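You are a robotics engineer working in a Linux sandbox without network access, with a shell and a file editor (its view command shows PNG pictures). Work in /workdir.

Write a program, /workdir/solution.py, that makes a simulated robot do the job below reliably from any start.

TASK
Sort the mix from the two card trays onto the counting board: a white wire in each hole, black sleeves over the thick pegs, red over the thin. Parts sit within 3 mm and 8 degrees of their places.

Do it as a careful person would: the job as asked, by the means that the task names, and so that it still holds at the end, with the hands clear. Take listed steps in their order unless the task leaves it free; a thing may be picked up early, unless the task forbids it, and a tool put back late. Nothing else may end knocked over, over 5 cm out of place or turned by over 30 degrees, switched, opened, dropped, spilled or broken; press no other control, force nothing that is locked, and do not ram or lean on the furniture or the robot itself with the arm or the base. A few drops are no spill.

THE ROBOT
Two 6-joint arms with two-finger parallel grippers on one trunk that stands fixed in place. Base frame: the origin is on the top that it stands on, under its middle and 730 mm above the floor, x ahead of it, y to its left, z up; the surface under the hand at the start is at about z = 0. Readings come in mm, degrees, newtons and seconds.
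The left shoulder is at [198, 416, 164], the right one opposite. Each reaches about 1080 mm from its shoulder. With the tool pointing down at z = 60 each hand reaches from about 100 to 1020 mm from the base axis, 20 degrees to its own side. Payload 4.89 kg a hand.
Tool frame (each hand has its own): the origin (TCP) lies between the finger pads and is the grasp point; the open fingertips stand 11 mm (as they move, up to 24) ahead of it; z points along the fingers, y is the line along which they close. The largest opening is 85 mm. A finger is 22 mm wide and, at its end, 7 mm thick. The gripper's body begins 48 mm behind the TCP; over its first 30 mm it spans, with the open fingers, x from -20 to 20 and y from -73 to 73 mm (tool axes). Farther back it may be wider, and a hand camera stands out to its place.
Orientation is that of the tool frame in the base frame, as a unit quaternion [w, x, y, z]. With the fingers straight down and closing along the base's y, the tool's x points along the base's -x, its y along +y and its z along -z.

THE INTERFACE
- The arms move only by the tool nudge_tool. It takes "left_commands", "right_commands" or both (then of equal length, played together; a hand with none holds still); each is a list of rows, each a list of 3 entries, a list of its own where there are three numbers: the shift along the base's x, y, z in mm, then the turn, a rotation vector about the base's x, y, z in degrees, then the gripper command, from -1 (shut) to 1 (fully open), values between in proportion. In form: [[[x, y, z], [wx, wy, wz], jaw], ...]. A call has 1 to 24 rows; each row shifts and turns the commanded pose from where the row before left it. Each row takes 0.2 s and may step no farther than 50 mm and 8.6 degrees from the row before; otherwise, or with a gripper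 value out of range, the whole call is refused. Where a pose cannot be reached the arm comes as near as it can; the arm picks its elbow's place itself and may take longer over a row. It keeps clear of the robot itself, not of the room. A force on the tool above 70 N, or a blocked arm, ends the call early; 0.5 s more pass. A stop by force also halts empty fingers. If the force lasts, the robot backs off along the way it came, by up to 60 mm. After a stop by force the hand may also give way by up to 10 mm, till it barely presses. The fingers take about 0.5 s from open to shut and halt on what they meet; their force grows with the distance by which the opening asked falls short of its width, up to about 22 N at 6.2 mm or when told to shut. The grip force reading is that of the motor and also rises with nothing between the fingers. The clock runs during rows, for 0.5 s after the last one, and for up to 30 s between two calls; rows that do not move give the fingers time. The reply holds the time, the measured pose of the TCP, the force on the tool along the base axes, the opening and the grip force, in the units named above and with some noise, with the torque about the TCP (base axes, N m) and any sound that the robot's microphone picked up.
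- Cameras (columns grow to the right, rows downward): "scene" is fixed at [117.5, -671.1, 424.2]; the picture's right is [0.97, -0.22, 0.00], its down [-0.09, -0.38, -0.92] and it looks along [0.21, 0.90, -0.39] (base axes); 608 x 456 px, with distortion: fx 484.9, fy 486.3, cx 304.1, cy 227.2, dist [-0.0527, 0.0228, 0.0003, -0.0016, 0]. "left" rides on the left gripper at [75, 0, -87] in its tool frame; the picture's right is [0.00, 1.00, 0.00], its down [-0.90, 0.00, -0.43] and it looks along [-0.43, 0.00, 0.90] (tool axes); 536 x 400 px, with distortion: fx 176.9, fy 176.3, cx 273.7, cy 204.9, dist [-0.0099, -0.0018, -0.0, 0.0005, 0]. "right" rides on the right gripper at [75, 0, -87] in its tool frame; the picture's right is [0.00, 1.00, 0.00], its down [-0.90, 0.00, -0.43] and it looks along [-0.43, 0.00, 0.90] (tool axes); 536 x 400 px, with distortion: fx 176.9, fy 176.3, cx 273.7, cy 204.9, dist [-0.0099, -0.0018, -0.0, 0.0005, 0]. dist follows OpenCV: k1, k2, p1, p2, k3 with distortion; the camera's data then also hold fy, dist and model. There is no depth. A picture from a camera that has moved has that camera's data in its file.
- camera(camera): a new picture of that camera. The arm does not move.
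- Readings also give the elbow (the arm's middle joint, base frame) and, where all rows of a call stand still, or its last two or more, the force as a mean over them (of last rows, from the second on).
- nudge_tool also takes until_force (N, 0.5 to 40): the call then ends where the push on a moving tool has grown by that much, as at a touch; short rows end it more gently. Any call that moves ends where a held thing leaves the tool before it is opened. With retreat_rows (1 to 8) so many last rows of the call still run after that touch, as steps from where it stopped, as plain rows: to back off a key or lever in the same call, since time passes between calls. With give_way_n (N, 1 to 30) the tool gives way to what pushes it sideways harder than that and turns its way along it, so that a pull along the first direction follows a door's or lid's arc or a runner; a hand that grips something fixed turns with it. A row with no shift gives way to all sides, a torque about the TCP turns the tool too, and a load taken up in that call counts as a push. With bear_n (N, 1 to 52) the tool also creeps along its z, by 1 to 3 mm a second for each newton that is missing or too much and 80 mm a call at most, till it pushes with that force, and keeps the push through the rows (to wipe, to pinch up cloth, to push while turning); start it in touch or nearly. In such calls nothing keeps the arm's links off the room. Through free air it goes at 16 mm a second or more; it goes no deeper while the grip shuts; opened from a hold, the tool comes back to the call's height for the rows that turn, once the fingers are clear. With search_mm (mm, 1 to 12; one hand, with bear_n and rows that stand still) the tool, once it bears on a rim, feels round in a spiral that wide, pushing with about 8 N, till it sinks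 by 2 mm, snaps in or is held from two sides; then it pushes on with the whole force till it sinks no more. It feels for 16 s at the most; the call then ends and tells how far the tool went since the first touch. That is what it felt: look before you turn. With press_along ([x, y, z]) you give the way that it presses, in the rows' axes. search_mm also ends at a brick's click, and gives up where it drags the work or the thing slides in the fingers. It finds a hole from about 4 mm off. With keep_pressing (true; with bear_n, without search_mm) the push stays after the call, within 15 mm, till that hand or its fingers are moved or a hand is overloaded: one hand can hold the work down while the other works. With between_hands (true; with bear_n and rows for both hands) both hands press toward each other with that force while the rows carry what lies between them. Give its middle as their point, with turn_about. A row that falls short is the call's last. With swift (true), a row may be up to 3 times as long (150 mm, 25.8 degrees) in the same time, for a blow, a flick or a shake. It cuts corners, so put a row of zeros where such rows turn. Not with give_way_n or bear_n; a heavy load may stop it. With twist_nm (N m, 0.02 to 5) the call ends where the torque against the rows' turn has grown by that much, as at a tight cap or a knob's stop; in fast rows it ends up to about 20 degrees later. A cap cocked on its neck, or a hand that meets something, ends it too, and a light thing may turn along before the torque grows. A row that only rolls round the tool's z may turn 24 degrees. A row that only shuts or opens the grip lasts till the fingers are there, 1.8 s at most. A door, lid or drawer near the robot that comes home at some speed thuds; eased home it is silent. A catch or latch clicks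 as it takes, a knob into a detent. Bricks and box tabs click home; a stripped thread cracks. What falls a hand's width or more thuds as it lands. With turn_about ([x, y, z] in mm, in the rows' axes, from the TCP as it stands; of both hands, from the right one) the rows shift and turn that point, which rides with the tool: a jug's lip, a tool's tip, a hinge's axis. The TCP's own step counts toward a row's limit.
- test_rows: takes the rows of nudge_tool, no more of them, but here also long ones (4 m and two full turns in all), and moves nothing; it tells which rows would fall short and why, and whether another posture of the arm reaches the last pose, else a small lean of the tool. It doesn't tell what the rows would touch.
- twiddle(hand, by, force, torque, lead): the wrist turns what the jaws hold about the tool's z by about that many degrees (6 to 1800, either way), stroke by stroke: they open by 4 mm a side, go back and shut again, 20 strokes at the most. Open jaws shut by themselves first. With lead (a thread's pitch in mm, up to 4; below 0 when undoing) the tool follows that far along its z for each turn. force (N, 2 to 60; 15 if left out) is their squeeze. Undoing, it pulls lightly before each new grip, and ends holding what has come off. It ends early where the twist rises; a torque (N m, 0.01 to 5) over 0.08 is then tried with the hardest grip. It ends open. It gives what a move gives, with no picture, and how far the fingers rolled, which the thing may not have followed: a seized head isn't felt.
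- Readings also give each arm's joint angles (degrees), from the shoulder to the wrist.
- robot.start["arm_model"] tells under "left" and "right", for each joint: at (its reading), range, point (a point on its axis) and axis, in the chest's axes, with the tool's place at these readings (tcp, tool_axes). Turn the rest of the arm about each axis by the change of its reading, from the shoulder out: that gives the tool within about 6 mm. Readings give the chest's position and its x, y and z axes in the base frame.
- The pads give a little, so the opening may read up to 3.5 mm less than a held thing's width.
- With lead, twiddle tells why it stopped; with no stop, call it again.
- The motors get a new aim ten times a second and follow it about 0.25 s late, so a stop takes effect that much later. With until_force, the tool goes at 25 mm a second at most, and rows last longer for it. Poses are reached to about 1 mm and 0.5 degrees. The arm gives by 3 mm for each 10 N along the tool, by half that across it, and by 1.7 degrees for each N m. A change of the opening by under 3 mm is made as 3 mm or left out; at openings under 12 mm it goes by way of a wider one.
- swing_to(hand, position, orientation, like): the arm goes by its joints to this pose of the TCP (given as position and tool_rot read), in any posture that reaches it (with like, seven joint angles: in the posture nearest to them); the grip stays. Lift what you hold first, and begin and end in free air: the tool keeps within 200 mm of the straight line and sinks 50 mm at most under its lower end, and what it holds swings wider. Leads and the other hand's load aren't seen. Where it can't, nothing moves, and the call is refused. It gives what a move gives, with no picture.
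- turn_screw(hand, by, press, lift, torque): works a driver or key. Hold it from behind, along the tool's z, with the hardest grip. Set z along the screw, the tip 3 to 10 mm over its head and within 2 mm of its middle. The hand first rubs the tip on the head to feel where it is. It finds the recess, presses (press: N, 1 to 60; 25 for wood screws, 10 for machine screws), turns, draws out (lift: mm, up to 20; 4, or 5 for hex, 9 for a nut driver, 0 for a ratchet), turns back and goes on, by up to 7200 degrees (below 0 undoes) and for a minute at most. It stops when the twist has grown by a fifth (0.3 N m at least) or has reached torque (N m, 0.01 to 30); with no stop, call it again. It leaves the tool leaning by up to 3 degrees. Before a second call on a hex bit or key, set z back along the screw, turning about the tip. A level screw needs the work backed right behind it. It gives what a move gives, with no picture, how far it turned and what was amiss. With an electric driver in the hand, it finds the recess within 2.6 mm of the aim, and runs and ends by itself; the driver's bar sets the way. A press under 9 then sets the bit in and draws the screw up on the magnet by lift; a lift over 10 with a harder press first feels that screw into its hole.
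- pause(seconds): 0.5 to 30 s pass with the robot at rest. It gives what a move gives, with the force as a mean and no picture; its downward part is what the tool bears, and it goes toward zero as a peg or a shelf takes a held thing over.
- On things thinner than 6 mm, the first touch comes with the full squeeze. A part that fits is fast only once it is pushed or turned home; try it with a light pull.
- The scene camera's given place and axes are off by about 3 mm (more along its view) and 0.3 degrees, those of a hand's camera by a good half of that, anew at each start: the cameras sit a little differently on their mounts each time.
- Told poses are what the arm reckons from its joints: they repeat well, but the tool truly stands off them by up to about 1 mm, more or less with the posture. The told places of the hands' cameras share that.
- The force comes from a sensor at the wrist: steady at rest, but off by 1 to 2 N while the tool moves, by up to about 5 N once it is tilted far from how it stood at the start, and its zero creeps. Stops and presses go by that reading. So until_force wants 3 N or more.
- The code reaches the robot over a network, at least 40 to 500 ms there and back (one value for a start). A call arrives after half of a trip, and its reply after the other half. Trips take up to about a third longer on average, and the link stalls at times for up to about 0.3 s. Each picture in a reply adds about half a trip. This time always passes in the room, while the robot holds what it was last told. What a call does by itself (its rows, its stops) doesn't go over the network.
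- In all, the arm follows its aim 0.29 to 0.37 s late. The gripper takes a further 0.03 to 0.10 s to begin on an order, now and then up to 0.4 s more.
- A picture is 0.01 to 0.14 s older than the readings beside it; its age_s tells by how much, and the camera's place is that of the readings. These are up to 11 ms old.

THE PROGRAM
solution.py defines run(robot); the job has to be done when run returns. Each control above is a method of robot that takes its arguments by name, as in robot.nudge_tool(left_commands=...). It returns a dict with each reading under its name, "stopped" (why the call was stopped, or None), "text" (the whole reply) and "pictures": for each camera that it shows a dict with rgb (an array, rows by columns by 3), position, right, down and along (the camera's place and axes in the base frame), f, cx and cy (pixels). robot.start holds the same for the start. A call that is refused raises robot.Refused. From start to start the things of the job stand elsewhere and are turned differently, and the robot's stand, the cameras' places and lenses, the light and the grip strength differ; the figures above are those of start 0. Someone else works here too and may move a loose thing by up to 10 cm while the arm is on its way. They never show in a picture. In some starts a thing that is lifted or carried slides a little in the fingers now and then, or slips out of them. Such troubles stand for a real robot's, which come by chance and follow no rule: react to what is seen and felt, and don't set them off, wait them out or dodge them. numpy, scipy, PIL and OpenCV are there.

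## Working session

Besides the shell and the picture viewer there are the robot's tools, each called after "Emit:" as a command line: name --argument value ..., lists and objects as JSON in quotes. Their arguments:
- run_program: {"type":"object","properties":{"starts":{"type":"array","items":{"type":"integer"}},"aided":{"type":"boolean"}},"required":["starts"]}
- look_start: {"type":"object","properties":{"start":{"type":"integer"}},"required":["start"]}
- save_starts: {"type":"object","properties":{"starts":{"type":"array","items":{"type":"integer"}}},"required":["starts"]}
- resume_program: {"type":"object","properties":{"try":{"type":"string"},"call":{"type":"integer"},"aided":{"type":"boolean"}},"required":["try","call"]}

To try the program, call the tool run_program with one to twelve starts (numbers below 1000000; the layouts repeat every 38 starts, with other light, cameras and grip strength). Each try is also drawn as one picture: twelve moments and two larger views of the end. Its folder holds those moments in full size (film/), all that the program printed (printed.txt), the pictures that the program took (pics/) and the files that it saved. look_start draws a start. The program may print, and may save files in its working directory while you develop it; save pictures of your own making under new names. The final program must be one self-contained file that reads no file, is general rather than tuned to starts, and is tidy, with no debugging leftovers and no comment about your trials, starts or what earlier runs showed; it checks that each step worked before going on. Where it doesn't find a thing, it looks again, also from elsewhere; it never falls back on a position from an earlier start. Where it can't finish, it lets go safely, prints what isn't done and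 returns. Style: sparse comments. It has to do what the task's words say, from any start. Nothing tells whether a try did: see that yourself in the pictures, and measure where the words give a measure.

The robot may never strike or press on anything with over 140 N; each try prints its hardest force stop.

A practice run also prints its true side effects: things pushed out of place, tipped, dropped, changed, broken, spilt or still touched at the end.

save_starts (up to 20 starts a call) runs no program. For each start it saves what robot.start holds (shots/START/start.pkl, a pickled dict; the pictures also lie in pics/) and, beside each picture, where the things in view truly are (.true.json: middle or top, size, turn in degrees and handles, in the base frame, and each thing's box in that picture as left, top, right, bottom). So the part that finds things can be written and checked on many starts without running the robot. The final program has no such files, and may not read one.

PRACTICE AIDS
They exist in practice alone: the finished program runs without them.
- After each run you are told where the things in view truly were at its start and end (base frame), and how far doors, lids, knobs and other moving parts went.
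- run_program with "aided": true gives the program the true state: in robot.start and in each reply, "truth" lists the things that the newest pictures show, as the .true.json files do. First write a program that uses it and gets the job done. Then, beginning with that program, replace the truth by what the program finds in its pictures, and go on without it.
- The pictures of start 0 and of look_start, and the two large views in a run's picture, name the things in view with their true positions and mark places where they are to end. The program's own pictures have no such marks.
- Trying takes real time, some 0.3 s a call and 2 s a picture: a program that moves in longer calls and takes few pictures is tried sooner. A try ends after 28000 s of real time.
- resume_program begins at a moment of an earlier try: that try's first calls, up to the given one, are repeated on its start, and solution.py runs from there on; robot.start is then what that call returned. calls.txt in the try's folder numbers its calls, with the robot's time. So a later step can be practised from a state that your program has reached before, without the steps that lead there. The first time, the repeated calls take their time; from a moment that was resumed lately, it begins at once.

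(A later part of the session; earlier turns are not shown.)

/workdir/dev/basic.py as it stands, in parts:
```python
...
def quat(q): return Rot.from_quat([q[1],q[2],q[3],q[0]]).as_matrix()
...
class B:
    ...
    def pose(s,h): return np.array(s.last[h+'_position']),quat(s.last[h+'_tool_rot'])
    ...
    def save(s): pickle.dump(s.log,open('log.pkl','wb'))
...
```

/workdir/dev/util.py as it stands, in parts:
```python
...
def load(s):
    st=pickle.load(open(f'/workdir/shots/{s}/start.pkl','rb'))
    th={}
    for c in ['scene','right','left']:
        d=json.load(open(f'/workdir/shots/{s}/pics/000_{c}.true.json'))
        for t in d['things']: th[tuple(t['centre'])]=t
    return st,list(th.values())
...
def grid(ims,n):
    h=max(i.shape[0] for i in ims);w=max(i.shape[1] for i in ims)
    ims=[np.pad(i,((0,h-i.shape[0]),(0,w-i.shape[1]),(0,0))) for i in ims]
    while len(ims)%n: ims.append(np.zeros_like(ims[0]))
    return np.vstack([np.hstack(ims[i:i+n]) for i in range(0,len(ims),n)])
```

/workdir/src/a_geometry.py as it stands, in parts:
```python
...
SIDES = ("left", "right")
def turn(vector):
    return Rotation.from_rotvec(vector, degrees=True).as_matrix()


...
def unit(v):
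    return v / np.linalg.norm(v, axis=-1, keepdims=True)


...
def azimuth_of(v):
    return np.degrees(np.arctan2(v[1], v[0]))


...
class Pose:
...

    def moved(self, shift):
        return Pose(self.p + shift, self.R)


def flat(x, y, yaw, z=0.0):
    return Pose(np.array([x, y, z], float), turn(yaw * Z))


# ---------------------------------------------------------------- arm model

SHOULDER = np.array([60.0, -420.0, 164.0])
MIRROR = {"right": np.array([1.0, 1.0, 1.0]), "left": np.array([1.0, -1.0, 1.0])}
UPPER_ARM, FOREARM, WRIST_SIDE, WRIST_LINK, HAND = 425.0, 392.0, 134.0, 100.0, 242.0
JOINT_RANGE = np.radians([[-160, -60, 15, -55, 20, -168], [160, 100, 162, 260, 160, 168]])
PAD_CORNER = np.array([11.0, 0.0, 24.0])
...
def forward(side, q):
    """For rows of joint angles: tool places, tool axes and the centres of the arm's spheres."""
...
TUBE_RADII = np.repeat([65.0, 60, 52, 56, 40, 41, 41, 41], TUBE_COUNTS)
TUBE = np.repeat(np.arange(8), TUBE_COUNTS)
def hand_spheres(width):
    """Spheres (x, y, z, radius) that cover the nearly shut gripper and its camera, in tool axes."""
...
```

```bash
cd /workdir; cat > dev/selfc.py <<'EOF'
import sys,pickle,re;sys.path.insert(0,'/workdir/src')
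from a_geometry import *
from collections import Counter
D=pickle.load(open('/workdir/runs/010_start0/log.pkl','rb'))
print(Counter(re.sub(r'[-\d.]+','#',t)[:260] for _,t in D).most_common(6))
H=hand_spheres(17)
def feats(q):
    P,R,C=forward('left',q);C=C[0];h=Pose(P[0],R[0])(H[:,:3]);o=[]
    for S,rr in [(C[TUBE==k],TUBE_RADII[TUBE==k]) for k in (4,5,6,7)]+[(h,H[:,3])]:
        for k in (0,1,2,4):
            o.append((np.linalg.norm(S[:,None]-C[TUBE==k],axis=2)-rr[:,None]-TUBE_RADII[TUBE==k]).min())
    return np.array(o)
names=[a+'-'+b for a in ('fore','w1','w2','w3','hand') for b in ('base','hous','upper','fore')]
ok=[];bad=[]
for qs,t in D:
    m=re.search(r'row (\d+)',t)
    if not m: ok.append(feats(qs[-1]))
    elif 'body' in t or 'itself' in t:
        n=int(m[1]);bad.append(np.r_[feats(qs[n-1]),np.degrees(qs[n-1]),n])
        if n>1: ok.append(feats(qs[n-2]))
ok=np.array(ok);bad=np.array(bad);np.set_printoptions(precision=0,suppress=True,linewidth=200)
lo=ok.min(0);print(len(ok),len(bad))
for i,n in enumerate(names): print(n,np.sort(ok[:,i])[[0,1,2,5,10]],(bad[:,i]<lo[i]+3).sum())
rest=bad[~(bad[:,:20]<lo+3).any(1)];print(len(rest));print(rest[:12][:,[4,5,6,9,10,13,14,16,17,18,19,20,21,22,23,24,25,26]])
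EOF
python dev/selfc.py
```

```text
[('every row is in reach', 437), ("left hand would fall short: row #, #, #, #, #, # (row #: the arm would meet the robot's body; short by # mm and # degrees; no clear posture reaches the last pose from here; it does with the tool turned by [#, #, #] degrees about the base axes)", 42), ("left hand would fall short: row #, #, #, #, # (row #: the arm would meet the robot's body; short by # mm and # degrees; no clear posture reaches the last pose from here; it does with the tool turned by [#, #, #] degrees about the base axes)", 37), ("left hand would fall short: row #, #, #, # (row #: the arm would meet the robot's body; short by # mm and # degrees; no clear posture reaches the last pose from here; it does with the tool turned by [#, #, #] degrees about the base axes)", 32), ("left hand would fall short: row #, #, #, #, #, #, # (row #: the arm would meet the robot's body; short by # mm and # degrees; no clear posture reaches the last pose from here; it does with the tool turned by [#, #, #] degrees about the base axes)", 29), ("left hand would fall short: row #, #, # (row #: the arm would meet the robot's body; short by # mm and # degrees; no clear posture reaches the last pose from here; it does with the tool turned by [#, #, #] degrees about the base axes)", 27)]
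700 263
fore-base [24. 25. 25. 28. 30.] 29
fore-hous [45. 45. 45. 48. 49.] 43
fore-upper [39. 39. 39. 39. 39.] 263
fore-fore [-80. -80. -80. -80. -80.] 263
w1-base [24. 24. 24. 28. 29.] 29
w1-hous [42. 42. 42. 44. 46.] 43
w1-upper [39. 39. 39. 41. 43.] 43
w1-fore [-64. -64. -64. -64. -64.] 263
w2-base [74. 77. 77. 77. 79.] 22
w2-hous [32. 33. 34. 36. 37.] 30
w2-upper [29. 29. 29. 32. 34.] 29
w2-fore [46. 46. 46. 46. 46.] 263
w3-base [68. 72. 76. 78. 83.] 0
w3-hous [34. 41. 44. 50. 52.] 2
w3-upper [26. 44. 45. 49. 57.] 1
w3-fore [36. 38. 38. 38. 39.] 1
hand-base [31. 31. 32. 37. 43.] 2
hand-hous [ 5.  8. 11. 13. 16.] 8
hand-upper [22. 24. 25. 27. 29.] 20
hand-fore [ 3.  3.  5. 11. 24.] 1
0
[]
```

```bash
cd /workdir; cat >> dev/selfc.py <<'EOF'
print('----')
for thr in [dict(),dict(a=5),dict(a=10)]:
    a=thr.get('a',0)
    lim={'w1-base':30,'w2-upper':35,'w2-hous':38,'w3-hous':38,'w3-upper':35,'hand-base':30,'hand-hous':30,'hand-upper':30,'hand-fore':30}
    idx=[names.index(k) for k in lim];L=np.array(list(lim.values()))+a
    mo=(ok[:,idx]-L).min(1);mb=(bad[:,idx]-L).min(1);print(a,'ok rejected',(mo<0).sum(),'bad accepted',(mb>0).sum())
print([names[i] for i in idx]);print(np.c_[bad[:,idx],bad[:,20:]][np.argsort(-mb)[:25]])
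EOF
python dev/selfc.py | sed -n '/----/,$p'
```

```text
----
0 ok rejected 182 bad accepted 21
5 ok rejected 331 bad accepted 5
10 ok rejected 412 bad accepted 3
['w1-base', 'w2-upper', 'w2-hous', 'w3-hous', 'w3-upper', 'hand-base', 'hand-hous', 'hand-upper', 'hand-fore']
[[ 143.  144.  167.  109.  116.   65.   51.   60.  102.  -67.  -56.  142.   86.   90.  -51.   12.]
 [  48.   61.   62.  118.   52.  197.  207.  187.   63.  -42.   45.  157.  244.  130. -136.   16.]
 [  41.   50.   51.  113.   48.  184.  194.  180.   59.  -42.   43.  159.  242.  133. -135.   17.]
 [ 136.  137.  159.  102.  109.   86.   40.   47.  126.  -69.  -56.  143.   87.   90.   84.   12.]
 [  50.   59.   61.  112.   44.  205.  211.  185.   70.   62.   42.  157.  247.  125. -145.   17.]
 [  43.   40.   42.  146.  112.  184.  167.  174.  129.   33.    9.  159.  198.   92.    4.   23.]
 [  33.   38.   44.  104.  123.   69.   80.  129.   60.   18.  -18.  159.  135.  132.   91.   17.]
 [ 107.  113.  130.   83.   91.   68.   32.   44.  132.  -68.  -56.  147.   92.   90. -117.   13.]
 [  36.   48.   56.   46.   55.   84.   32.   41.  148. -126.  -38.  158.  105.   78. -135.   17.]
 [  31.   36.   41.  119.  135.   91.  101.  146.   64.   47.  -20.  159.  145.  134.   79.   20.]
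 [  36.   38.   39.  105.   38.  201.  200.  194.  131.   15.   36.  160.  240.   89.   -2.   20.]
 [  37.   37.   39.  140.  102.  190.  172.  181.  112.  -40.    3.  160.  204.  103.   13.   19.]
 [  31.   39.   44.  120.  128.  119.   69.   76.  125.   33.  -34.  159.  144.   94.   12.   21.]
 [  41.   37.   39.  136.   94.  190.  186.  195.   91.   41.   14.  160.  210.  117.   30.   19.]
 [  32.   36.   42.   95.  116.   55.   73.  118.   49.   46.  -14.  160.  131.  133.  110.   21.]
 [  31.   44.   52.   54.   61.   87.   31.   37.  123.   20.  -48.  159.  110.   90.   92.   19.]
 [  30.   37.   43.   98.  119.   63.   72.  125.   56.   -0.  -24.  159.  131.  134.   93.   20.]
 [  30.   43.   51.   73.   83.   68.   31.   40.  110.   40.  -53.  159.  118.  104.   44.   19.]
 [  32.   35.   41.  112.  130.   79.   92.  140.   62.   -1.  -14.  160.  141.  132.   88.   17.]
 [  41.   37.   38.  129.   83.  166.  178.  191.   54.   46.   26.  160.  219.  141. -128.   19.]
 [  39.   52.   61.   57.   64.   76.   30.   40.  132.  -15.  -49.  157.  108.   90.   71.   19.]
 [  35.   36.   38.  139.  101.  193.  170.  178.  120.  -82.   -0.  160.  204.   98.    8.   22.]
 [  30.   38.   44.  121.  128.  114.   68.   75.  130.   10.  -34.  159.  145.   90.    0.   20.]
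 [  40.   37.   38.  133.   92.  152.  173.  190.   48.   25.   29.  160.  214.  145. -118.   20.]
 [  36.   35.   40.  120.  135.   77.  105.  147.   50.   42.   -1.  160.  147.  133.  107.   21.]]
```

```bash
cd /workdir/dev; python bundle.py 0.01 | head -1; python - <<'EOF'
from util import *
from basic import quat
L=pickle.load(open('../runs/009_start2/log.pkl','rb'))
d=L[4];p=d['pictures']['left'];print({k:v for k,v in p.items() if k!='rgb'})
R=quat(d['left_tool_rot']);print((np.array(p['position'])-d['left_position'])@R,np.array([p['right'],p['down'],p['along']])@R)
L4=pickle.load(open('../runs/004_start0/log.pkl','rb'))
print([(i,d['right_gripper_width']) for i,d in enumerate(L4)][9:])
z=lambda im,c0:cv2.resize((255*(im[210:300,c0:c0+70]/255.)**.6).astype(np.uint8),None,fx=5,fy=5,interpolation=cv2.INTER_CUBIC)
L7=pickle.load(open('../runs/007_start0/log.pkl','rb'))
a=L[2]['pictures']['right']['rgb']
save('a',grid([z(p['rgb'],160),z(p['rgb'],320),z(L7[9]['pictures']['right']['rgb'],239),z(L7[12]['pictures']['right']['rgb'],239)],4))
EOF
```

```text
{'top': 14.83, 'stop': 34.66, 'near': -76.99, 'hw': 134.74, 'sf': 48.96, 'sb': 76.99, 'r0': -66.13, 'r1': -52.0, 'b0': -13.91, 'b1': 0.11, 'lw': 50.26, 'w0': 17.41, 'w1': 31.82, 'ww': 50.3} [374.31 199.82  -0.11] [-0.3   1.04 -3.37  0.17 -0.11  0.14] [ 0. -0. -0.] 0.056730102301951385
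{'position': array([289.6, 379.8, 486.4]), 'right': array([2.e-04, 1.e+00, 3.e-03]), 'down': array([ 0.9034, -0.0015,  0.4289]), 'along': array([ 0.4289,  0.0025, -0.9034]), 'f': 176.9, 'cx': 273.7, 'cy': 204.9, 'fy': 176.3, 'dist': array([-0.0099, -0.0018, -0.    ,  0.0005,  0.    ]), 'model': 'radial', 'age_s': 0.032}
[ 75.17264527   1.01793582 -86.24527355] [[-1.99999600e-04  1.00000000e+00  2.99960000e-03]
 [-9.02540393e-01  1.07882161e-03 -4.30707204e-01]
 [-4.30705939e-01 -2.91781742e-03  9.02539141e-01]]Traceback (most recent call last):
  File "<stdin>", line 7, in <module>
KeyError: 'right_gripper_width'
```

View /workdir/v/a.png

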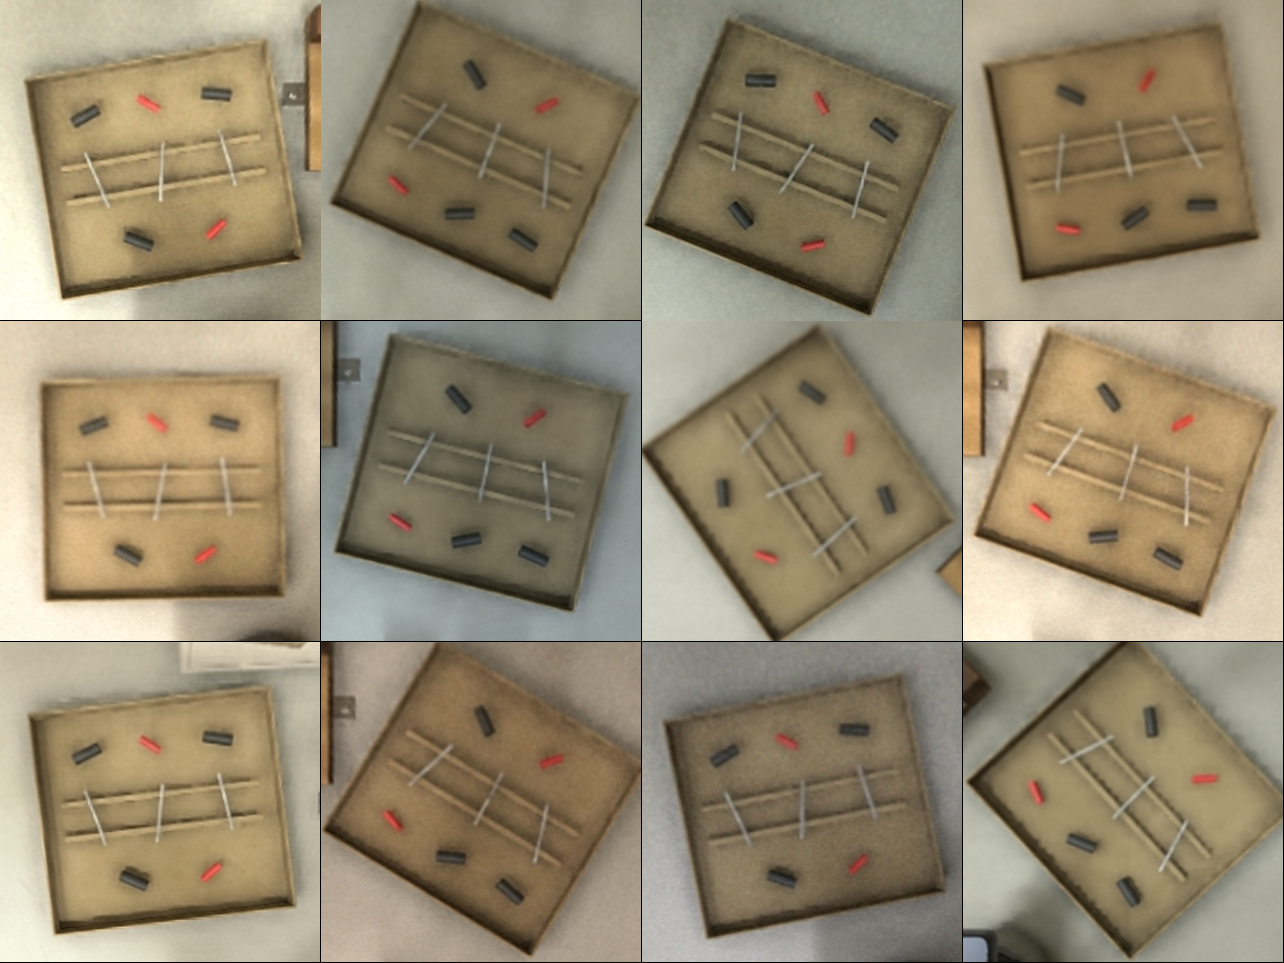

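```bash
cd /workdir/dev; python - <<'EOF'
from util import *
from basic import quat
np.set_printoptions(precision=2,suppress=True,linewidth=200)
for s in (0,1,2,3):
  L=pickle.load(open(f'../runs/009_start{s}/log.pkl','rb'))
  o=[]
  for d in L:
    h=d['cam'];p=d['pictures'][h];R=quat(d[h+'_tool_rot']);o.append(h[0]+str((np.array(p['position'])-d[h+'_position'])@R))
  print(s,' '.join(o))
L=pickle.load(open('../runs/009_start2/log.pkl','rb'));p=L[4]['pictures']['left']
z=lambda im,c0:cv2.resize((255*(im[210:300,c0:c0+70]/255.)**.6).astype(np.uint8),None,fx=5,fy=5,interpolation=cv2.INTER_CUBIC)
L7=pickle.load(open('../runs/007_start0/log.pkl','rb'))
save('a',grid([z(p['rgb'],160),z(p['rgb'],320),z(L7[9]['pictures']['right']['rgb'],239),z(L7[12]['pictures']['right']['rgb'],239)],4))
EOF
```

```text
0 r[ 74.95   0.65 -87.6 ] r[ 75.03  -0.25 -87.15] r[ 75.13  -0.65 -87.15] l[ 75.8   0.1 -86.4] l[ 75.9    0.94 -86.2 ] l[ 75.8   -0.14 -86.2 ] r[ 75.2    0.17 -87.3 ]
1 r[ 75.03   0.45 -87.55] r[ 75.1   -0.15 -87.1 ] r[ 75.5    0.05 -87.3 ] l[ 75.73  -0.03 -86.25] l[ 76.03  -0.28 -85.96] l[ 75.9   -0.37 -86.4 ] r[ 75.2    0.37 -86.9 ]
2 r[ 75.53   0.35 -87.45] r[ 74.8    0.05 -87.  ] r[ 75.1    0.05 -87.4 ] l[ 75.27   0.82 -86.25] l[ 75.17   1.02 -86.25] l[ 75.35   0.63 -86.4 ] r[ 75.03  -0.2  -87.55]
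3 r[ 75.03  -0.13 -87.35] r[ 75.03  -0.35 -87.05] r[ 75.13   0.05 -87.05] l[ 74.56   1.05 -86.1 ] l[ 74.56   1.29 -85.89] l[ 74.73   0.71 -86.05] r[ 75.2   0.  -87.5]
```

```bash
cd /workdir/dev; python - <<'EOF'
from util import *
from basic import quat
from scipy.spatial.transform import Rotation as Rot
np.set_printoptions(precision=2,suppress=True,linewidth=200)
def m(d,h):
    p=d['pictures'][h];R=quat(d[h+'_tool_rot']);A=np.array([p['right'],p['down'],p['along']])@R
    N=np.array([[0,1,0],[-.9026,0,-.4305],[-.4305,0,.9026]])
    return np.r_[(np.array(p['position'])-d[h+'_position'])@R,Rot.from_matrix(A@N.T).as_rotvec(degrees=True)]
for h in ('left','right'):
    M=np.array([m(load(s)[0],h) for s in range(40)]);print(h,M.mean(0),M.std(0));print(M[:4])
L=pickle.load(open('../runs/007_start0/log.pkl','rb'))
M=np.array([m(d,'right') for d in L]);print(M.mean(0),M.std(0));print(M[:14])
EOF
```

```text
left [ 75.09   0.07 -86.18   0.     0.    -0.  ] [0.63 0.71 0.23 0.06 0.05 0.05]
[[ 75.9    0.3  -86.4    0.01   0.06  -0.02]
 [ 75.6   -0.43 -86.2   -0.06  -0.07  -0.11]
 [ 75.25   0.7  -86.5    0.04   0.04  -0.01]
 [ 74.66   1.05 -85.7   -0.11  -0.04   0.03]]
right [ 75.04   0.   -87.21   0.     0.01  -0.  ] [0.17 0.2  0.15 0.05 0.06 0.06]
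[[ 74.73  -0.1  -86.95   0.     0.03  -0.03]
 [ 75.2    0.1  -87.1   -0.04  -0.05  -0.1 ]
 [ 74.9    0.2  -87.4   -0.03   0.06   0.03]
 [ 75.03   0.2  -87.45  -0.13   0.06   0.05]]
[ 75.02   0.05 -87.25  -0.06  -0.     0.01] [0.2  0.2  0.19 0.06 0.07 0.04]
[[ 75.     0.34 -87.31  -0.01   0.08   0.01]
 [ 74.86   0.17 -87.11   0.01   0.09  -0.  ]
 [ 74.86   0.17 -87.11   0.01   0.09  -0.01]
 [ 74.97  -0.04 -87.06   0.02   0.09  -0.  ]
 [ 75.09   0.04 -87.21  -0.1   -0.07  -0.02]
 [ 75.14   0.14 -87.13  -0.08  -0.05  -0.07]
 [ 75.21   0.23 -87.4   -0.07   0.05   0.07]
 [ 75.13   0.23 -87.35  -0.07   0.05   0.07]
 [ 74.78   0.25 -87.15  -0.09  -0.06  -0.03]
 [ 75.12   0.15 -87.26  -0.     0.05   0.06]
 [ 74.89   0.01 -87.36  -0.01   0.05   0.07]
 [ 75.     0.08 -87.31  -0.01   0.05   0.07]
 [ 74.88  -0.27 -87.36  -0.02   0.04   0.08]
 [ 75.04   0.24 -87.3   -0.07   0.01   0.09]]
```

View /workdir/v/a.png

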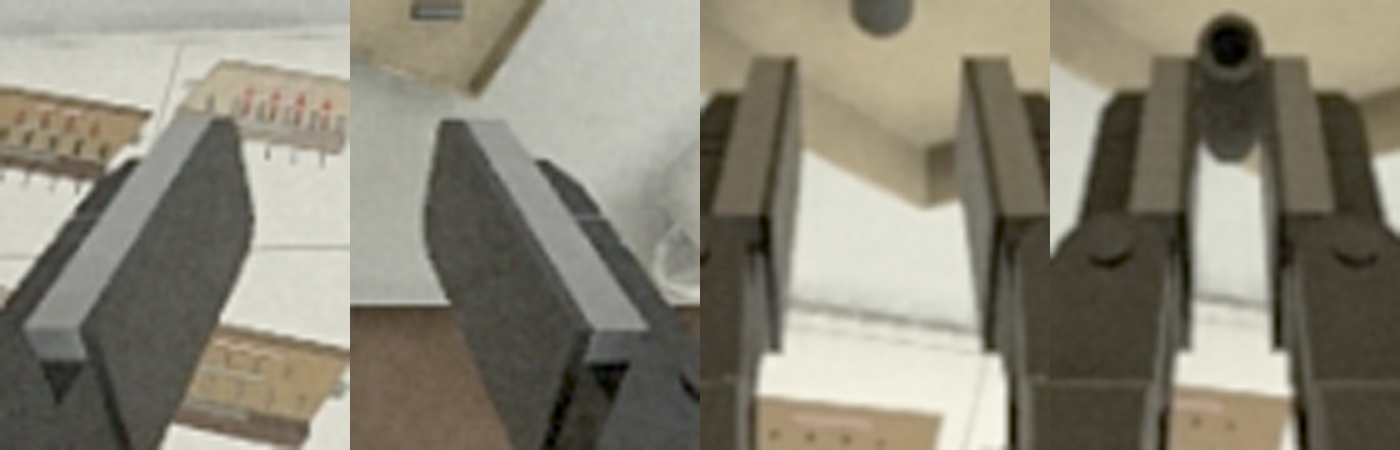

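```bash
cd /workdir/src; python - <<'EOF'
s=open('a_geometry.py').read()
s=s.replace('''    def moved(self, shift):
        return Pose(self.p + shift, self.R)
''','''    def moved(self, shift):
        return Pose(self.p + shift, self.R)

    def __matmul__(self, other):
        return Pose(self(other.p), self.R @ other.R)

    def inverse(self):
        return Pose(-self.p @ self.R, self.R.T)

    def nudged(self, change):
        """Shifted by change[:3] and turned about its own origin by change[3:]."""
        return Pose(self.p + change[:3], turn(change[3:]) @ self.R)
''')
s=s.replace("JOINT_RANGE = np.radians([[-160, -60, 15, -55, 20, -168], [160, 100, 162, 260, 160, 168]])","JOINT_RANGE = np.radians([[-160, -50, 15, -55, 20, -168], [160, 100, 157.5, 235, 160, 168]])")
open('a_geometry.py','w').write(s)
EOF
cat > b_things.py <<'EOF'


# ---------------------------------------------------------------- the things

BOARD_HALF, BOARD_TOP, STRIP_FRONT, STRIP_TOP = np.array([77.0, 135.0]), 14.0, 49.0, 34.0
LABELS = [(-66.0, -52.0), (-14.0, 0.0)]
TRAY_HALF, TRAY_FLOOR, TRAY_RIM = np.array([110.0, 120.0]), 4.0, 20.0
RAIL_OFFSET, RAIL_HALF, RAIL_TOP = 17.0, np.array([3.0, 100.0]), 12.0
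CARD_WIDTH, CARD_DEPTH, CARD_HEIGHT, CARD_LEAN = 420.0, 193.0, 265.0, 25.0


@dataclass(frozen=True)
class Kind:
    name: str
    length: float
    radius: float
    row: float
    count: int
    mouth: float
    seat: float


WIRE = Kind("white wire", 58, 1.2, row=63, count=6, mouth=STRIP_TOP, seat=BOARD_TOP)
BLACK = Kind("black sleeve", 29, 5.75, row=9, count=6, mouth=34.5, seat=BOARD_TOP)
RED = Kind("red sleeve", 23, 3.75, row=-41, count=4, mouth=30, seat=BOARD_TOP)
KINDS = (WIRE, BLACK, RED)


@dataclass(eq=False)
class Part:
    kind: Kind
    centre: np.ndarray
    axis: np.ndarray
EOF
cat > c_vision.py <<'EOF'


# ---------------------------------------------------------------- vision

# Outlines of the gripper in a hand camera's picture (right half, as slopes from the optical axis).
SHUT_OUTLINE = [(0, 0.06), (0.19, 0.06), (0.33, 0.26), (1.42, 0.92), (1.42, 1.3), (0, 1.3)]
OPEN_OUTLINE = [(0, 0.6), (0.3, 0.6), (0.3, 0.1), (0.54, 0.1), (0.7, 0.35), (1.6, 0.9), (1.6, 1.3), (0, 1.3)]


class View:
    """A picture, white-balanced, with the pose of the camera that took it."""

    def __init__(self, picture, pose, opening, balance=1.0):
        self.rgb = (picture["rgb"] * balance).astype(np.float32)
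        self.pose = pose
        self.focal = np.array([picture["f"], picture.get("fy", picture["f"])])
        self.middle = np.array([picture["cx"], picture["cy"]])
        self.distortion = picture.get("dist", np.zeros(5))
        half = np.array(OPEN_OUTLINE if opening > 30 else SHUT_OUTLINE)
        outline = np.r_[half, half[::-1] * [-1, 1]] * self.focal + self.middle
        self.free = cv2.fillPoly(np.ones(self.rgb.shape[:2], np.float32), [outline.astype(np.int32)], 0)

    def project(self, points):
        c = self.pose.local(points)
        depth = np.maximum(c[..., 2], 1e-3)
        x, y = np.clip(c[..., 0] / depth, -2.2, 2.2), np.clip(c[..., 1] / depth, -2.2, 2.2)
        k1, k2, p1, p2, k3 = self.distortion
        r2 = x * x + y * y
        gain = 1 + r2 * (k1 + r2 * (k2 + r2 * k3))
        bent = [x * gain + 2 * p1 * x * y + p2 * (r2 + 2 * x * x), y * gain + 2 * p2 * x * y + p1 * (r2 + 2 * y * y)]
        return np.stack(bent, -1) * self.focal + self.middle

    def sees(self, points):
        return sample(self.free, self.project(points)) > 0.99

    def look(self, points):
        """Colours at these points, and which of them are in the picture and clear of the gripper."""
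        pixels = self.project(points)
        return sample(self.rgb, pixels), sample(self.free, pixels) > 0.99


def sample(image, pixels):
    grid = np.asarray(pixels, np.float32).reshape(-1, pixels.shape[-2] if pixels.ndim > 1 else 1, 2)
    values = cv2.remap(image, grid, None, cv2.INTER_LINEAR)
    return values.reshape(pixels.shape[:-1] + image.shape[2:])


def level_grid(low, high, height, step):
    x, y = np.meshgrid(np.arange(low[0], high[0], step), np.arange(low[1], high[1], step), indexing="ij")
    return np.stack([x, y, np.full(x.shape, float(height))], -1)


def white_balance(views):
    """Gains that make the bench top grey."""
    grid = level_grid((100, -300), (550, 700), 0, 10)
    colours = np.concatenate([rgb[seen] for rgb, seen in (view.look(grid) for view in views)])
    colours = colours[(colours[:, 2] > np.median(colours[:, 2])) & (colours.max(1) < 252)]
    tint = np.median(colours / colours.mean(1, keepdims=True), axis=0)
    return 1 / tint


def edge_points(edges, spacing):
    """Points along edges (start, end, way to the bright side), with those directions."""
    rows = []
    for start, end, bright in np.array(edges, float):
        length = np.linalg.norm(end - start)
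        margin = min(2.5, 0.25 * length) / length
        for share in np.linspace(margin, 1 - margin, max(3, int(length / spacing))):
            rows.append((start + share * (end - start), (end - start) / length, bright))
    return np.array(rows).transpose(1, 0, 2)


def find_edges(view, points, along, bright, reach):
    """The strongest step to bright across each edge point: pixel, normal and whether one was found."""
    pixels = view.project(points)
    tangent = unit(view.project(points + 0.1 * along) - pixels + 1e-9)
    normal = tangent[:, ::-1] * [1, -1]
    normal *= np.sign(((view.project(points + 0.1 * bright) - pixels) * normal).sum(1, keepdims=True))
    steps = np.arange(-reach - 0.75, reach + 0.8, 0.25)
    grey = view.rgb[..., 1:].mean(2)
    probes = (pixels[:, None, None] + steps[:, None, None] * normal[:, None, None]
              + np.array([[-1], [0], [1]]) * tangent[:, None, None])
    profile = ndimage.map_coordinates(grey, [probes[..., 1], probes[..., 0]], mode="nearest").mean(2)
    slope = profile[:, 6:] - profile[:, :-6]
    best = slope.argmax(1)
    found = (best > 0) & (best < slope.shape[1] - 1) & (slope.max(1) > 0.07 * profile.max(1) + 2)
    best = best.clip(1, slope.shape[1] - 2)
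    before, peak, after = (slope[np.arange(len(best)), best + k] for k in (-1, 0, 1))
    offset = steps[best + 3] + 0.125 * (before - after) / np.minimum(before - 2 * peak + after, -1e-6)
    return pixels + offset[:, None] * normal, normal, found


def fit_edges(sightings, pose, spread, reaches, masked=True):
    """Move a rigid thing until its edges (in its own axes, per view) meet those in the pictures.

    Returns the new pose and the share of edge points that agree with it."""
    change = np.zeros(6)
    for reach in reaches:
        now = pose.nudged(change)
        matches, tried = [], 0
        for view, (points, along, bright) in sightings:
            pixels, normal, found = find_edges(view, now(points), along @ now.R.T, bright @ now.R.T, reach)
            seen = view.sees(now(points)) | (not masked)
            tried += seen.sum()
            matches.append((view, points[found & seen], pixels[found & seen], normal[found & seen]))

        def misses(change):
            moved = pose.nudged(change)
            return np.concatenate([((v.project(moved(p)) - px) * n).sum(1) for v, p, px, n in matches])

        def cost(change):
            miss = misses(change) / (0.15 * reach)
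            return np.r_[np.sign(miss) * np.sqrt(np.log1p(miss**2)), change / spread]

        change = least_squares(cost, change, x_scale=spread, max_nfev=15).x
    return pose.nudged(change), (np.abs(misses(change)) < 0.6).sum() / max(tried, 30)


def pad_reach(opening):
    """How far the fingertips stand ahead of the TCP; they swing on parallel links."""
    return PAD_CORNER[2] - 57.5 + np.sqrt(57.5**2 - (opening / 2 - 5.7) ** 2)


def finger_edges(opening):
    tip, edges = pad_reach(opening), []
    for s in (-1, 1):
        y = s * opening / 2
        edges += [((11, y, tip), (11, y + 7 * s, tip), Z), ((-11, y, tip), (-11, y, tip - 16), -s * Y)]
        if opening > 30:
            edges.append(((11, y, tip), (-11, y, tip), Z))
    return edge_points(edges, 1.5)


def box_outline(eye, low, high, sides):
    """Top edges of a box that stand against a brighter ground, as seen from eye."""
    edges = []
    for axis, sign in sides:
        start, end = np.array([low[0], low[1], high[2]], float), np.array(high, float)
        start[axis] = end[axis] = (high if sign > 0 else low)[axis]
        if sign * (eye[axis] - start[axis]) > 0:
            start[2] = end[2] = low[2]
        edges.append((start, end, sign * np.eye(3)[axis]))
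    return edges


def tray_edges(eye):
    sides = [(0, -1), (0, 1), (1, -1), (1, 1)]
    return edge_points(box_outline(eye, [*-TRAY_HALF, 0], [*TRAY_HALF, TRAY_RIM], sides), 6)


def board_edges(eye):
    (x, y), top = BOARD_HALF, BOARD_TOP
    outline = box_outline(eye, [-x, -y, 0], [STRIP_FRONT - 25, y, top], [(0, -1), (1, -1), (1, 1)])
    outline += box_outline(eye, [STRIP_FRONT, -y, 0], [x, y, STRIP_TOP], [(0, 1), (1, -1), (1, 1)])
    edges = [edge for edge in outline if edge[0][2] > 0]
    edges += box_outline(eye, [STRIP_FRONT, -y, top], [x, y, STRIP_TOP], [(0, -1)])
    panels = [[(a, -50, top), (b, -50, top), (b, 50, top), (a, 50, top)] for a, b in LABELS]
    if STRIP_FRONT - eye[0] > 0.25 * eye[2]:
        panels.append([(STRIP_FRONT, s, z) for s, z in ((-50, 17), (-50, 31), (50, 31), (50, 17))])
    for corners in np.array(panels, float):
        for a, b in zip(corners, np.roll(corners, 1, 0)):
            edges.append((a, b, unit(corners.mean(0) - (a + b) / 2)))
    return edge_points(edges, 4)


def refine(views, pose, edges, spread, reaches):
    sightings = [(view, edges(pose.local(view.pose.p))) for view in views]
    return fit_edges(sightings, pose, np.array(spread, float), reaches)


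def board_tints(x, y):
    tints = np.zeros(x.shape + (2,), np.float32)
    on = (abs(x) < BOARD_HALF[0]) & (abs(y) < BOARD_HALF[1])
    tints[on] = 0.27, 0.12
    tints[on & (x > STRIP_FRONT)] = 0.30, 0.22
    for a, b in LABELS:
        tints[(x > a) & (x < b) & (abs(y) < 50)] = 0.1, 0.05
    return tints, (abs(x) < BOARD_HALF[0] + 16) & (abs(y) < BOARD_HALF[1] + 16)


def tray_tints(x, y):
    on = (abs(x) < TRAY_HALF[0]) & (abs(y) < TRAY_HALF[1])
    return on[..., None] * np.float32([0.18, 0.06]), (abs(x) < TRAY_HALF[0] + 16) & (abs(y) < TRAY_HALF[1] + 16)


def match_tints(views, template, yaws, count):
    """The best places on the bench for a flat pattern of brown tints."""
    step, half = 5.0, 38
    grid = level_grid((-120, -520), (860, 960), BOARD_TOP, step)
    total, weight = 0, 0
    for view in views:
        rgb, seen = view.look(grid)
        tints = (rgb[..., :1] - rgb[..., [2, 1]]) / (rgb.sum(2, keepdims=True) + 10)
        total, weight = total + tints.clip(0, 0.35) * seen[..., None], weight + seen[..., None]
    tints = np.float32(total / np.maximum(weight, 1))
    around = level_grid([-half * step] * 2, [half * step + 1] * 2, 0, step)
    scores = []
    for yaw in yaws:
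        local = flat(0, 0, yaw).local(around)
        pattern, mask = template(local[..., 0], local[..., 1])
        mask = np.float32(mask)[..., None].repeat(2, 2)
        scores.append(-cv2.matchTemplate(tints, pattern, cv2.TM_SQDIFF, mask=mask) / (pattern**2).sum())
    scores, places = np.array(scores), grid[half:-half, half:-half]
    poses = []
    for _ in range(count):
        k, i, j = np.unravel_index(scores.argmax(), scores.shape)
        poses.append(flat(*places[i, j, :2], yaws[k]))
        scores[:, np.linalg.norm(places - places[i, j], axis=2) < 150] = -np.inf
    return poses
EOF
cd /workdir; cat > dev/lib.py <<'EOF'
import sys,pickle,time,glob
src=''.join(open(f).read() for f in sorted(glob.glob('/workdir/src/[a-y]_*.py')))
exec(compile(src,'/workdir/dev/_all.py','exec'));open('/workdir/dev/_all.py','w').write(src)
from util import save,grid as montage,load
np.set_printoptions(precision=2,suppress=True,linewidth=200)
def tool(d,h): return Pose(np.array(d[h+'_position'],float),Rotation.from_quat(np.roll(d[h+'_tool_rot'],-1)).as_matrix())
NOM=Pose(np.array([75,0,-87.2]),np.array([[0,1,0],[-.9026,0,-.4305],[-.4305,0,.9026]]).T)
STARTS=(0,1,2,3,4,5,6,7,8,9,10,35)
EOF
cat > dev/t1.py <<'EOF'
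from lib import *
def cal(pics):
    S=[(View(p,NOM,w),finger_edges(w)) for p,w in pics]
    o=Pose(np.array([0,0,15.]),np.eye(3));S=[(v,(e[0]-o.p,e[1],e[2])) for v,e in S]
    f,share=fit_edges(S,o,np.array([2,2,3,.05,.05,.05]),(4,2.5,1.5,1.5),masked=False)
    return np.r_[(f.p-o.p)@NOM.R,share]
A=[]
for s in STARTS:
    L=pickle.load(open(f'../runs/009_start{s}/log.pkl','rb'))
    for h in SIDES:
        P=[(d['pictures'][h],d[h+'_gripper_width']) for d in L if d['cam']==h]
        c=np.array([cal([p]) for p in P]);print(s,h,cal(P),c.std(0));A.append(cal(P))
print(np.mean(A,0),np.std(A,0))
A=np.array([cal([(st['pictures'][h],st[h+'_gripper_width'])]) for st in (load(s)[0] for s in range(40)) for h in SIDES]);A=A[A[:,3]>.7];print(len(A),A.mean(0),A.std(0))
L=pickle.load(open('../runs/007_start0/log.pkl','rb'))
for i in (0,8,9,17,18,26,27): print(i,L[i]['right_gripper_width'],cal([(L[i]['pictures']['right'],L[i]['right_gripper_width'])]))
EOF
cd dev; time python t1.py
```

```text
0 left [ 0.01  0.03 -0.99  0.83] [0.02 0.06 0.04 0.03]
0 right [ 0.7  -0.28  3.17  0.83] [0.03 0.02 0.05 0.02]
1 left [ 0.69 -0.35  3.1   0.83] [0.02 0.02 0.   0.02]
1 right [-1.4   1.24  1.38  0.82] [0.02 0.06 0.04 0.04]
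2 left [-1.05  0.47 -1.89  0.79] [0.02 0.13 0.04 0.1 ]
2 right [ 0.24 -1.22 -0.04  0.85] [0.02 0.02 0.06 0.  ]
3 left [ 0.91 -0.21 -1.96  0.82] [0.02 0.03 0.06 0.02]
3 right [-0.01  0.01  1.92  0.84] [0.03 0.03 0.05 0.03]
4 left [-1.5  -2.3   2.67  0.85] [0.36 1.02 0.43 0.15]
4 right [ 0.7  -1.52  0.53  0.83] [0.05 0.08 0.07 0.03]
5 left [ 0.33 -1.29 -1.88  0.85] [0.02 0.03 0.06 0.01]
5 right [-0.27  0.49 -2.82  0.81] [0.02 0.03 0.05 0.01]
6 left [-0.61 -1.04  3.9   0.79] [0.01 0.01 0.05 0.05]
6 right [-0.75 -0.2   3.06  0.79] [0.02 0.88 0.43 0.15]
7 left [ 1.01 -1.36 -2.1   0.86] [0.03 0.05 0.03 0.02]
7 right [-0.08 -1.19  1.86  0.84] [0.05 0.98 0.52 0.1 ]
8 left [ 0.27 -1.38  0.88  0.83] [0.01 0.03 0.03 0.02]
8 right [ 0.68 -1.45 -2.41  0.82] [0.06 1.04 0.49 0.12]
9 left [ 2.29 -0.56  2.39  0.8 ] [0.02 1.08 0.51 0.12]
9 right [-0.15 -2.9  -1.68  0.83] [0.03 1.03 0.51 0.1 ]
10 left [ 1.72  0.57 -0.22  0.83] [0.03 0.07 0.05 0.03]
10 right [-0.3  -1.92 -0.15  0.85] [0.02 0.04 0.04 0.02]
35 left [-1.36 -0.47 -0.3   0.79] [0.01 0.03 0.02 0.06]
35 right [-1.48  1.06  2.39  0.58] [0.01 0.95 0.48 0.11]
[ 0.02 -0.66  0.45  0.82] [0.97 1.02 2.05 0.05]
71 [-0.09 -0.71  0.08  0.84] [1.09 0.94 2.02 0.04]
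0 14.9 [0.69 1.58 1.06 0.93]
8 11.9 [-0.93  1.46 -0.83  0.5 ]
9 24.0 [ 0.61  1.26 -2.16  0.93]
17 21.3 [ 0.58 -0.66  2.84  0.87]
18 24.0 [ 0.64  1.14 -3.67  0.6 ]
26 21.6 [ 0.58  1.78 -0.79  0.73]
27 18.4 [ 0.61 -0.09  1.58  0.57]
real	0m19.417s
user	0m17.994s
sys	0m0.535s
```

```bash
cd /workdir/dev; cat > t2.py <<'EOF'
from lib import *
import json
# mean picture over all starts = nominal mount (blurred); overlay model edges
L=pickle.load(open('../runs/009_start0/log.pkl','rb'));L7=pickle.load(open('../runs/007_start0/log.pkl','rb'))
ims=[]
for d,c0 in ((L[2],165),(L[0],325),(L7[9],240),(L7[0],240)):
    p=d['pictures']['right'];w=d['right_gripper_width'];v=View(p,NOM.moved(-NOM.R@[.7,-.28,3.17]),w)
    z=cv2.resize((255*(p['rgb'][212:282,c0:c0+60]/255.)**.6).astype(np.uint8),None,fx=6,fy=6,interpolation=cv2.INTER_CUBIC)
    e=finger_edges(w)
    for u in v.project(e[0]): cv2.circle(z,tuple(((u-[c0,212]+.5)*6-.5).round().astype(int).tolist()),1,(255,0,0),-1)
    ims.append(z)
    px,n,f=find_edges(v,*e,3);print(w,((px-v.project(e[0]))*n).sum(1).round(1))
save('a',montage(ims,4))
EOF
python t2.py
```

```text
85.3 [-3.2 -3.3 -2.9 -2.8 -0.   0.2  0.4  0.5  0.2  0.1  3.2  7.5  0.1 -0.  -0.7 -0.2 -0.1 -0.1  0.   0.   0.1  0.2  0.2  0.3  0.4  0.3  0.2 -0.1 -3.2 -3.1 -2.9 -2.9 -0.4 -0.1 -0.  -0.2 -0.3  0.1  0.2
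  0.1  0.  -0.  -0.3 -0.   0.1  0.   0.1  0.1 -0.  -0.   0.   0.  -0.   0.  -0.1 -0.4]
85.3 [-3.2 -3.1 -2.9 -2.8 -0.3 -0.1 -0.  -0.  -0.   0.   0.1  0.  -0.  -0.2 -0.7 -0.3 -0.1 -0.1 -0.  -0.1 -0.2 -0.1  0.  -0.   0.1  0.1 -0.1 -0.3 -3.1 -3.2 -3.  -2.9 -0.7  2.1  1.9  0.   0.   0.1  0.1
  0.  -0.1 -0.1 -0.1  0.1  0.2  0.2  0.3  0.3  0.3  0.2 -0.1 -0.2 -0.1  0.  -0.1 -0.3]
24.0 [-2.8 -2.7 -2.7 -2.6 -0.5 -0.5 -0.4 -0.4 -0.3 -0.3 -0.3 -0.3 -0.3 -0.4 -2.8 -2.8 -2.8 -2.8  2.7  2.9  3.1 -0.3  0.1  0.1  0.  -0.  -0.2 -0.2]
14.9 [-2.7 -2.7 -2.7 -2.7 -2.9 -2.9 -2.9 -3.  -3.1 -3.3 -3.4 -3.3 -3.3 -3.2 -2.8 -2.8 -2.8 -2.8 -0.1 -0.   0.   0.1  0.2  0.2  0.2  0.1  0.1  0.1]
```

View /workdir/v/a.png

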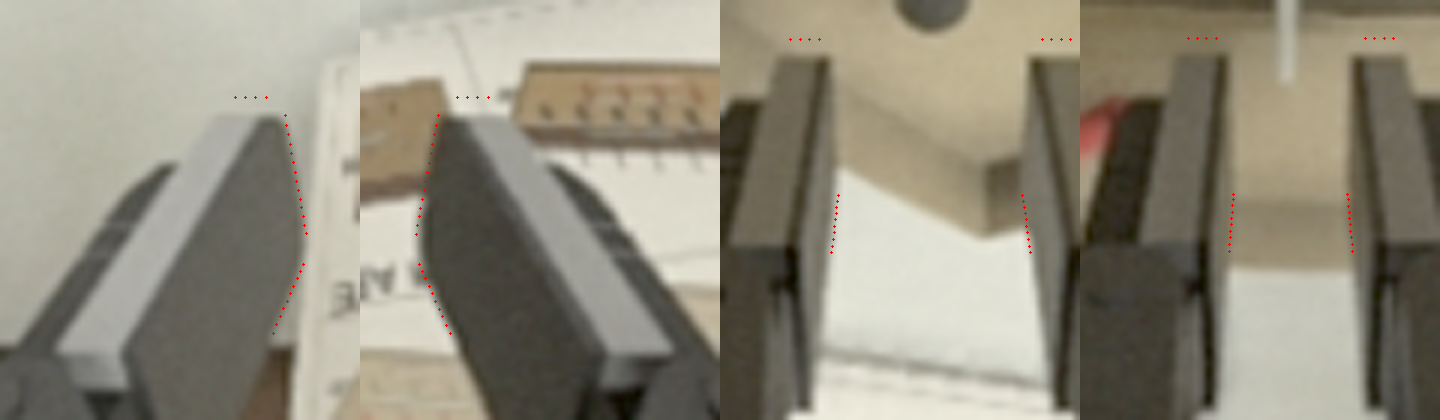

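```bash
cd /workdir/dev; cat > t3.py <<'EOF'
from lib import *
def E(g,w):
    zt,xn,xf,dy,zt2=g;edges=[]
    for s in (-1,1):
        y=s*(w/2+dy)
        edges+=[((xn,y+s*1,zt),(xn,y+6*s,zt),Z),((xf,y,zt2),(xf,y,zt2-14),-s*Y),((xn,y,zt),(xf,y,zt2),Z)]
    o=[]
    for a,b,k in np.array(edges,float):
        for t in np.linspace(.2,.8,6): o.append((a+t*(b-a),unit(b-a),k))
    return np.array(o).transpose(1,0,2)
g0=np.array([10.5,9,-11,0,10.5]);M=[]
for s in range(40):
    st=load(s)[0]
    for h in SIDES:
        w=st[h+'_gripper_width'];v=View(st['pictures'][h],NOM,w);e=E(g0,w);o=Pose(np.array([0,0,15.]),np.eye(3))
        f,share=fit_edges([(v,(e[0]-o.p,e[1],e[2]))],o,np.array([2,2,3,.05,.05,.05]),(4,2.5,1.5),masked=False)
        if share>.85:
            px,n,ok=find_edges(v,e[0]+f.p-o.p,e[1],e[2],1.5);M.append((v,w,px,n,ok,f.p-o.p))
print(len(M),np.mean([m[5] for m in M],0))
from scipy.sparse import lil_matrix
def res(x,fix):
    g=fix(x[:5]);r=[]
    for (v,w,px,n,ok,_),d in zip(M,x[5:].reshape(-1,3)):
        r.append(np.r_[((v.project(E(g,w)[0]+d)-px)*n).sum(1)*ok/.1,(d@NOM.R)/[1,1,2]])
    return np.concatenate(r)
S=lil_matrix((39*len(M),5+3*len(M)));S[:,:5]=1
for i in range(len(M)): S[39*i:39*i+39,5+3*i:8+3*i]=1
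for name,fix in (('same tip',lambda g:np.r_[g[:3],0,g[0]]),('dy',lambda g:np.r_[g[:4],g[0]]),('width22',lambda g:np.r_[g[0],g[1],g[1]-22,0,g[4]])):
    r=least_squares(res,np.r_[g0,np.concatenate([m[5] for m in M])],args=(fix,),jac_sparsity=S,loss='soft_l1',max_nfev=25)
    d=r.x[5:].reshape(-1,3)@NOM.R;print(name,fix(r.x[:5]),round(r.cost),d.mean(0),d.std(0));print(np.median(r.fun.reshape(-1,39)[:,:36],0).reshape(6,6).mean(1)*.1)
EOF
python t3.py
```

```text
54 [ 0.25 -0.17  0.43]
same tip [ 11.01   9.13 -10.24   0.    11.01] 1248 [-0.17  0.07  0.14] [1.03 0.9  1.93]
[-0.02  0.01  0.    0.03  0.01  0.01]
dy [-51.47  51.06  44.01 -27.13 -51.47] 1216 [-0.06  0.04  0.  ] [0.37 0.33 0.71]
[-0.02  0.01 -0.01  0.03  0.01  0.01]
width22 [  7.3   11.6  -10.4    0.    13.34] 5518 [-0.17  0.02  0.2 ] [1.03 0.87 1.95]
[ 0.04  0.08 -0.4   0.05  0.08 -0.4 ]
```

```bash
cd /workdir/src; python - <<'EOF'
s=open('c_vision.py').read()
a=s.index('def pad_reach');b=s.index('def box_outline')
s=s[:a]+'''def calibrate(views, opening):
    """The camera's pose in tool axes, from where the open fingertips show (views in tool axes)."""
    near, far, edges = 8.9, -10.5, []
    for s in (-1, 1):
        y = s * opening / 2
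        edges += [((near, y + s, 0), (near, y + 6 * s, 0), Z), ((near, y, 0), (far, y, 0), Z),
                  ((far, y, 0), (far, y, -14), -s * Y)]
    tips = Pose(11.0 * Z, np.eye(3))
    sightings = [(view, edge_points(edges, 1.5)) for view in views]
    seen, share = fit_edges(sightings, tips, np.array([2, 2, 3, 0.02, 0.02, 0.02]), (5, 2.5, 1.5, 1.5), masked=False)
    return views[0].pose.moved(tips.p - seen.p), share


'''+s[b:]
open('c_vision.py','w').write(s)
EOF
cd ../dev; cat >> lib.py <<'EOF'
def dataset(s):
    L=pickle.load(open(f'/workdir/runs/009_start{s}/log.pkl','rb'));V=[None]*len(L)
    for h in SIDES:
        I=[i for i,d in enumerate(L) if d['cam']==h]
        m,share=calibrate([View(L[i]['pictures'][h],NOM,85) for i in I],85.3)
        assert share>.85,share
        g=white_balance([View(L[i]['pictures'][h],tool(L[i],h)@m,85) for i in I[:2]])
        for i in I: V[i]=View(L[i]['pictures'][h],tool(L[i],h)@m,85,g)
    T={tuple(t['centre']):t for d in L for t in d['truth']}
    return V,list(T.values())
EOF
cat > t4.py <<'EOF'
from lib import *
out={}
for s in STARTS:
    V,T=dataset(s);t0=time.time()
    b=match_tints(V[:5],board_tints,np.arange(-100,100,4),1)[0]
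    tr=match_tints(V[:5],tray_tints,np.arange(-90,90,4),2);t1=time.time()
    b2,sh=refine(V[:5],b,board_edges,[6,6,1,.1,.1,3],(4,2.5,1.5,1.5))
    o=f'{s} {t1-t0:.1f} board {b.p[:2]} {azimuth_of(b.R[:,0]):.0f} -> {b2.p} {azimuth_of(b2.R[:,0]):.1f} {sh:.2f}'
    trs=[]
    for t in sorted(tr,key=lambda t:-t.p[1]):
        t2,sh=refine(V,t,tray_edges,[6,6,.3,.05,.05,3],(4,2.5,1.5,1.5));o+=f' | {t2.p.round(1)} {azimuth_of(t2.R[:,0]):.1f} d{np.linalg.norm(t2.p-t.p):.0f} {sh:.2f}';trs.append(t2)
    print(o,[np.round(white_balance([v]),2)[2] for v in V[:5]]);out[s]=(b2,trs)
pickle.dump({k:[(p.p,p.R) for p in [v[0]]+v[1]] for k,v in out.items()},open('poses.pkl','wb'))
EOF
python t4.py | sed 's/np.float32//g'
```

```text
0 0.8 board [375. 200.] 0 -> [373.71 198.15  -1.3 ] 0.1 0.65 | [298.7 475.5  -2.4] 9.6 d3 0.41 | [ 299.9 -158.2   -2. ] -11.8 d4 0.44 [(1.0), (1.0), (1.0), (1.0), (1.0)]
1 0.8 board [375. 200.] 0 -> [373.2  198.47  -1.47] -0.1 0.80 | [310.5 495.4   1.3] 0.7 d1 0.58 | [ 296.8 -146.4   -3. ] -23.4 d4 0.66 [(1.0), (1.0), (1.0), (1.0), (1.0)]
2 0.8 board [375. 200.] 0 -> [374.2  200.61  -2.5 ] -0.1 0.70 | [453.5 532.9   0.1] -21.9 d4 0.52 | [ 243.2 -103.4   -4.5] 32.8 d6 0.60 [(1.0), (1.0), (1.0), (1.0), (1.0)]
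3 0.8 board [375. 200.] 0 -> [372.74 199.04  -0.38] -0.0 0.69 | [386.5 519.2   0. ] -23.3 d2 0.42 | [ 304.6 -130.1   -3.1] 10.1 d6 0.55 [(1.0), (1.0), (1.0), (1.0), (1.0)]
4 0.8 board [375. 200.] 0 -> [373.48 197.95  -3.44] 0.2 0.64 | [289.8 518.7   2.3] 1.0 d6 0.47 | [ 328.3 -161.7   -0.9] -14.1 d4 0.52 [(1.0), (1.0), (1.0), (1.0), (1.0)]
5 0.8 board [375. 200.] 0 -> [372.59 199.06  -1.49] -0.1 0.75 | [297.  536.2   1.1] -4.6 d4 0.43 | [270.8 -80.4  -0.8] -14.2 d1 0.45 [(1.0), (1.0), (1.0), (1.0), (1.0)]
6 0.8 board [335. 160.] -44 -> [333.05 158.9    0.91] -45.0 0.60 | [465.  448.8  -0.9] -55.4 d2 0.47 | [ 177.7 -153.4   -2.9] -30.3 d5 0.59 [(1.0), (1.0), (1.0), (1.0), (1.0)]
7 0.8 board [375. 200.] 0 -> [374.   200.5   -2.25] 0.1 0.71 | [337.4 516.6   1.2] -4.7 d4 0.54 | [281.5 -78.3  -4.2] -19.6 d6 0.48 [(1.0), (1.0), (1.0), (1.0), (1.0)]
8 0.8 board [375. 200.] 0 -> [373.29 199.41  -3.49] 0.1 0.72 | [368.9 516.5  -0.2] 6.8 d4 0.54 | [ 461.8 -125.4   -3.9] 13.5 d4 0.52 [(1.0), (1.0), (1.0), (1.0), (1.0)]
9 0.8 board [375. 200.] 0 -> [372.63 199.    -1.94] -0.1 0.51 | [446.  534.2  -0.7] -17.0 d1 0.39 | [282.4 -90.7  -2.8] -31.2 d4 0.51 [(1.0), (1.0), (1.0), (1.0), (1.0)]
10 0.7 board [375. 200.] 0 -> [372.61 198.61   0.09] 0.0 0.54 | [301.2 515.7   1.1] 11.2 d2 0.34 | [342.8 -96.9   0.4] -13.4 d3 0.57 [(1.0), (1.0), (1.0), (1.0), (1.0)]
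35 0.8 board [335. 160.] -44 -> [333.99 159.81   0.8 ] -45.0 0.76 | [491.5 461.4   0.9] -63.9 d4 0.45 | [ 184.6 -133.7   -2. ] -47.2 d4 0.48 [(1.0), (1.0), (1.0), (1.0), (1.0)]
```

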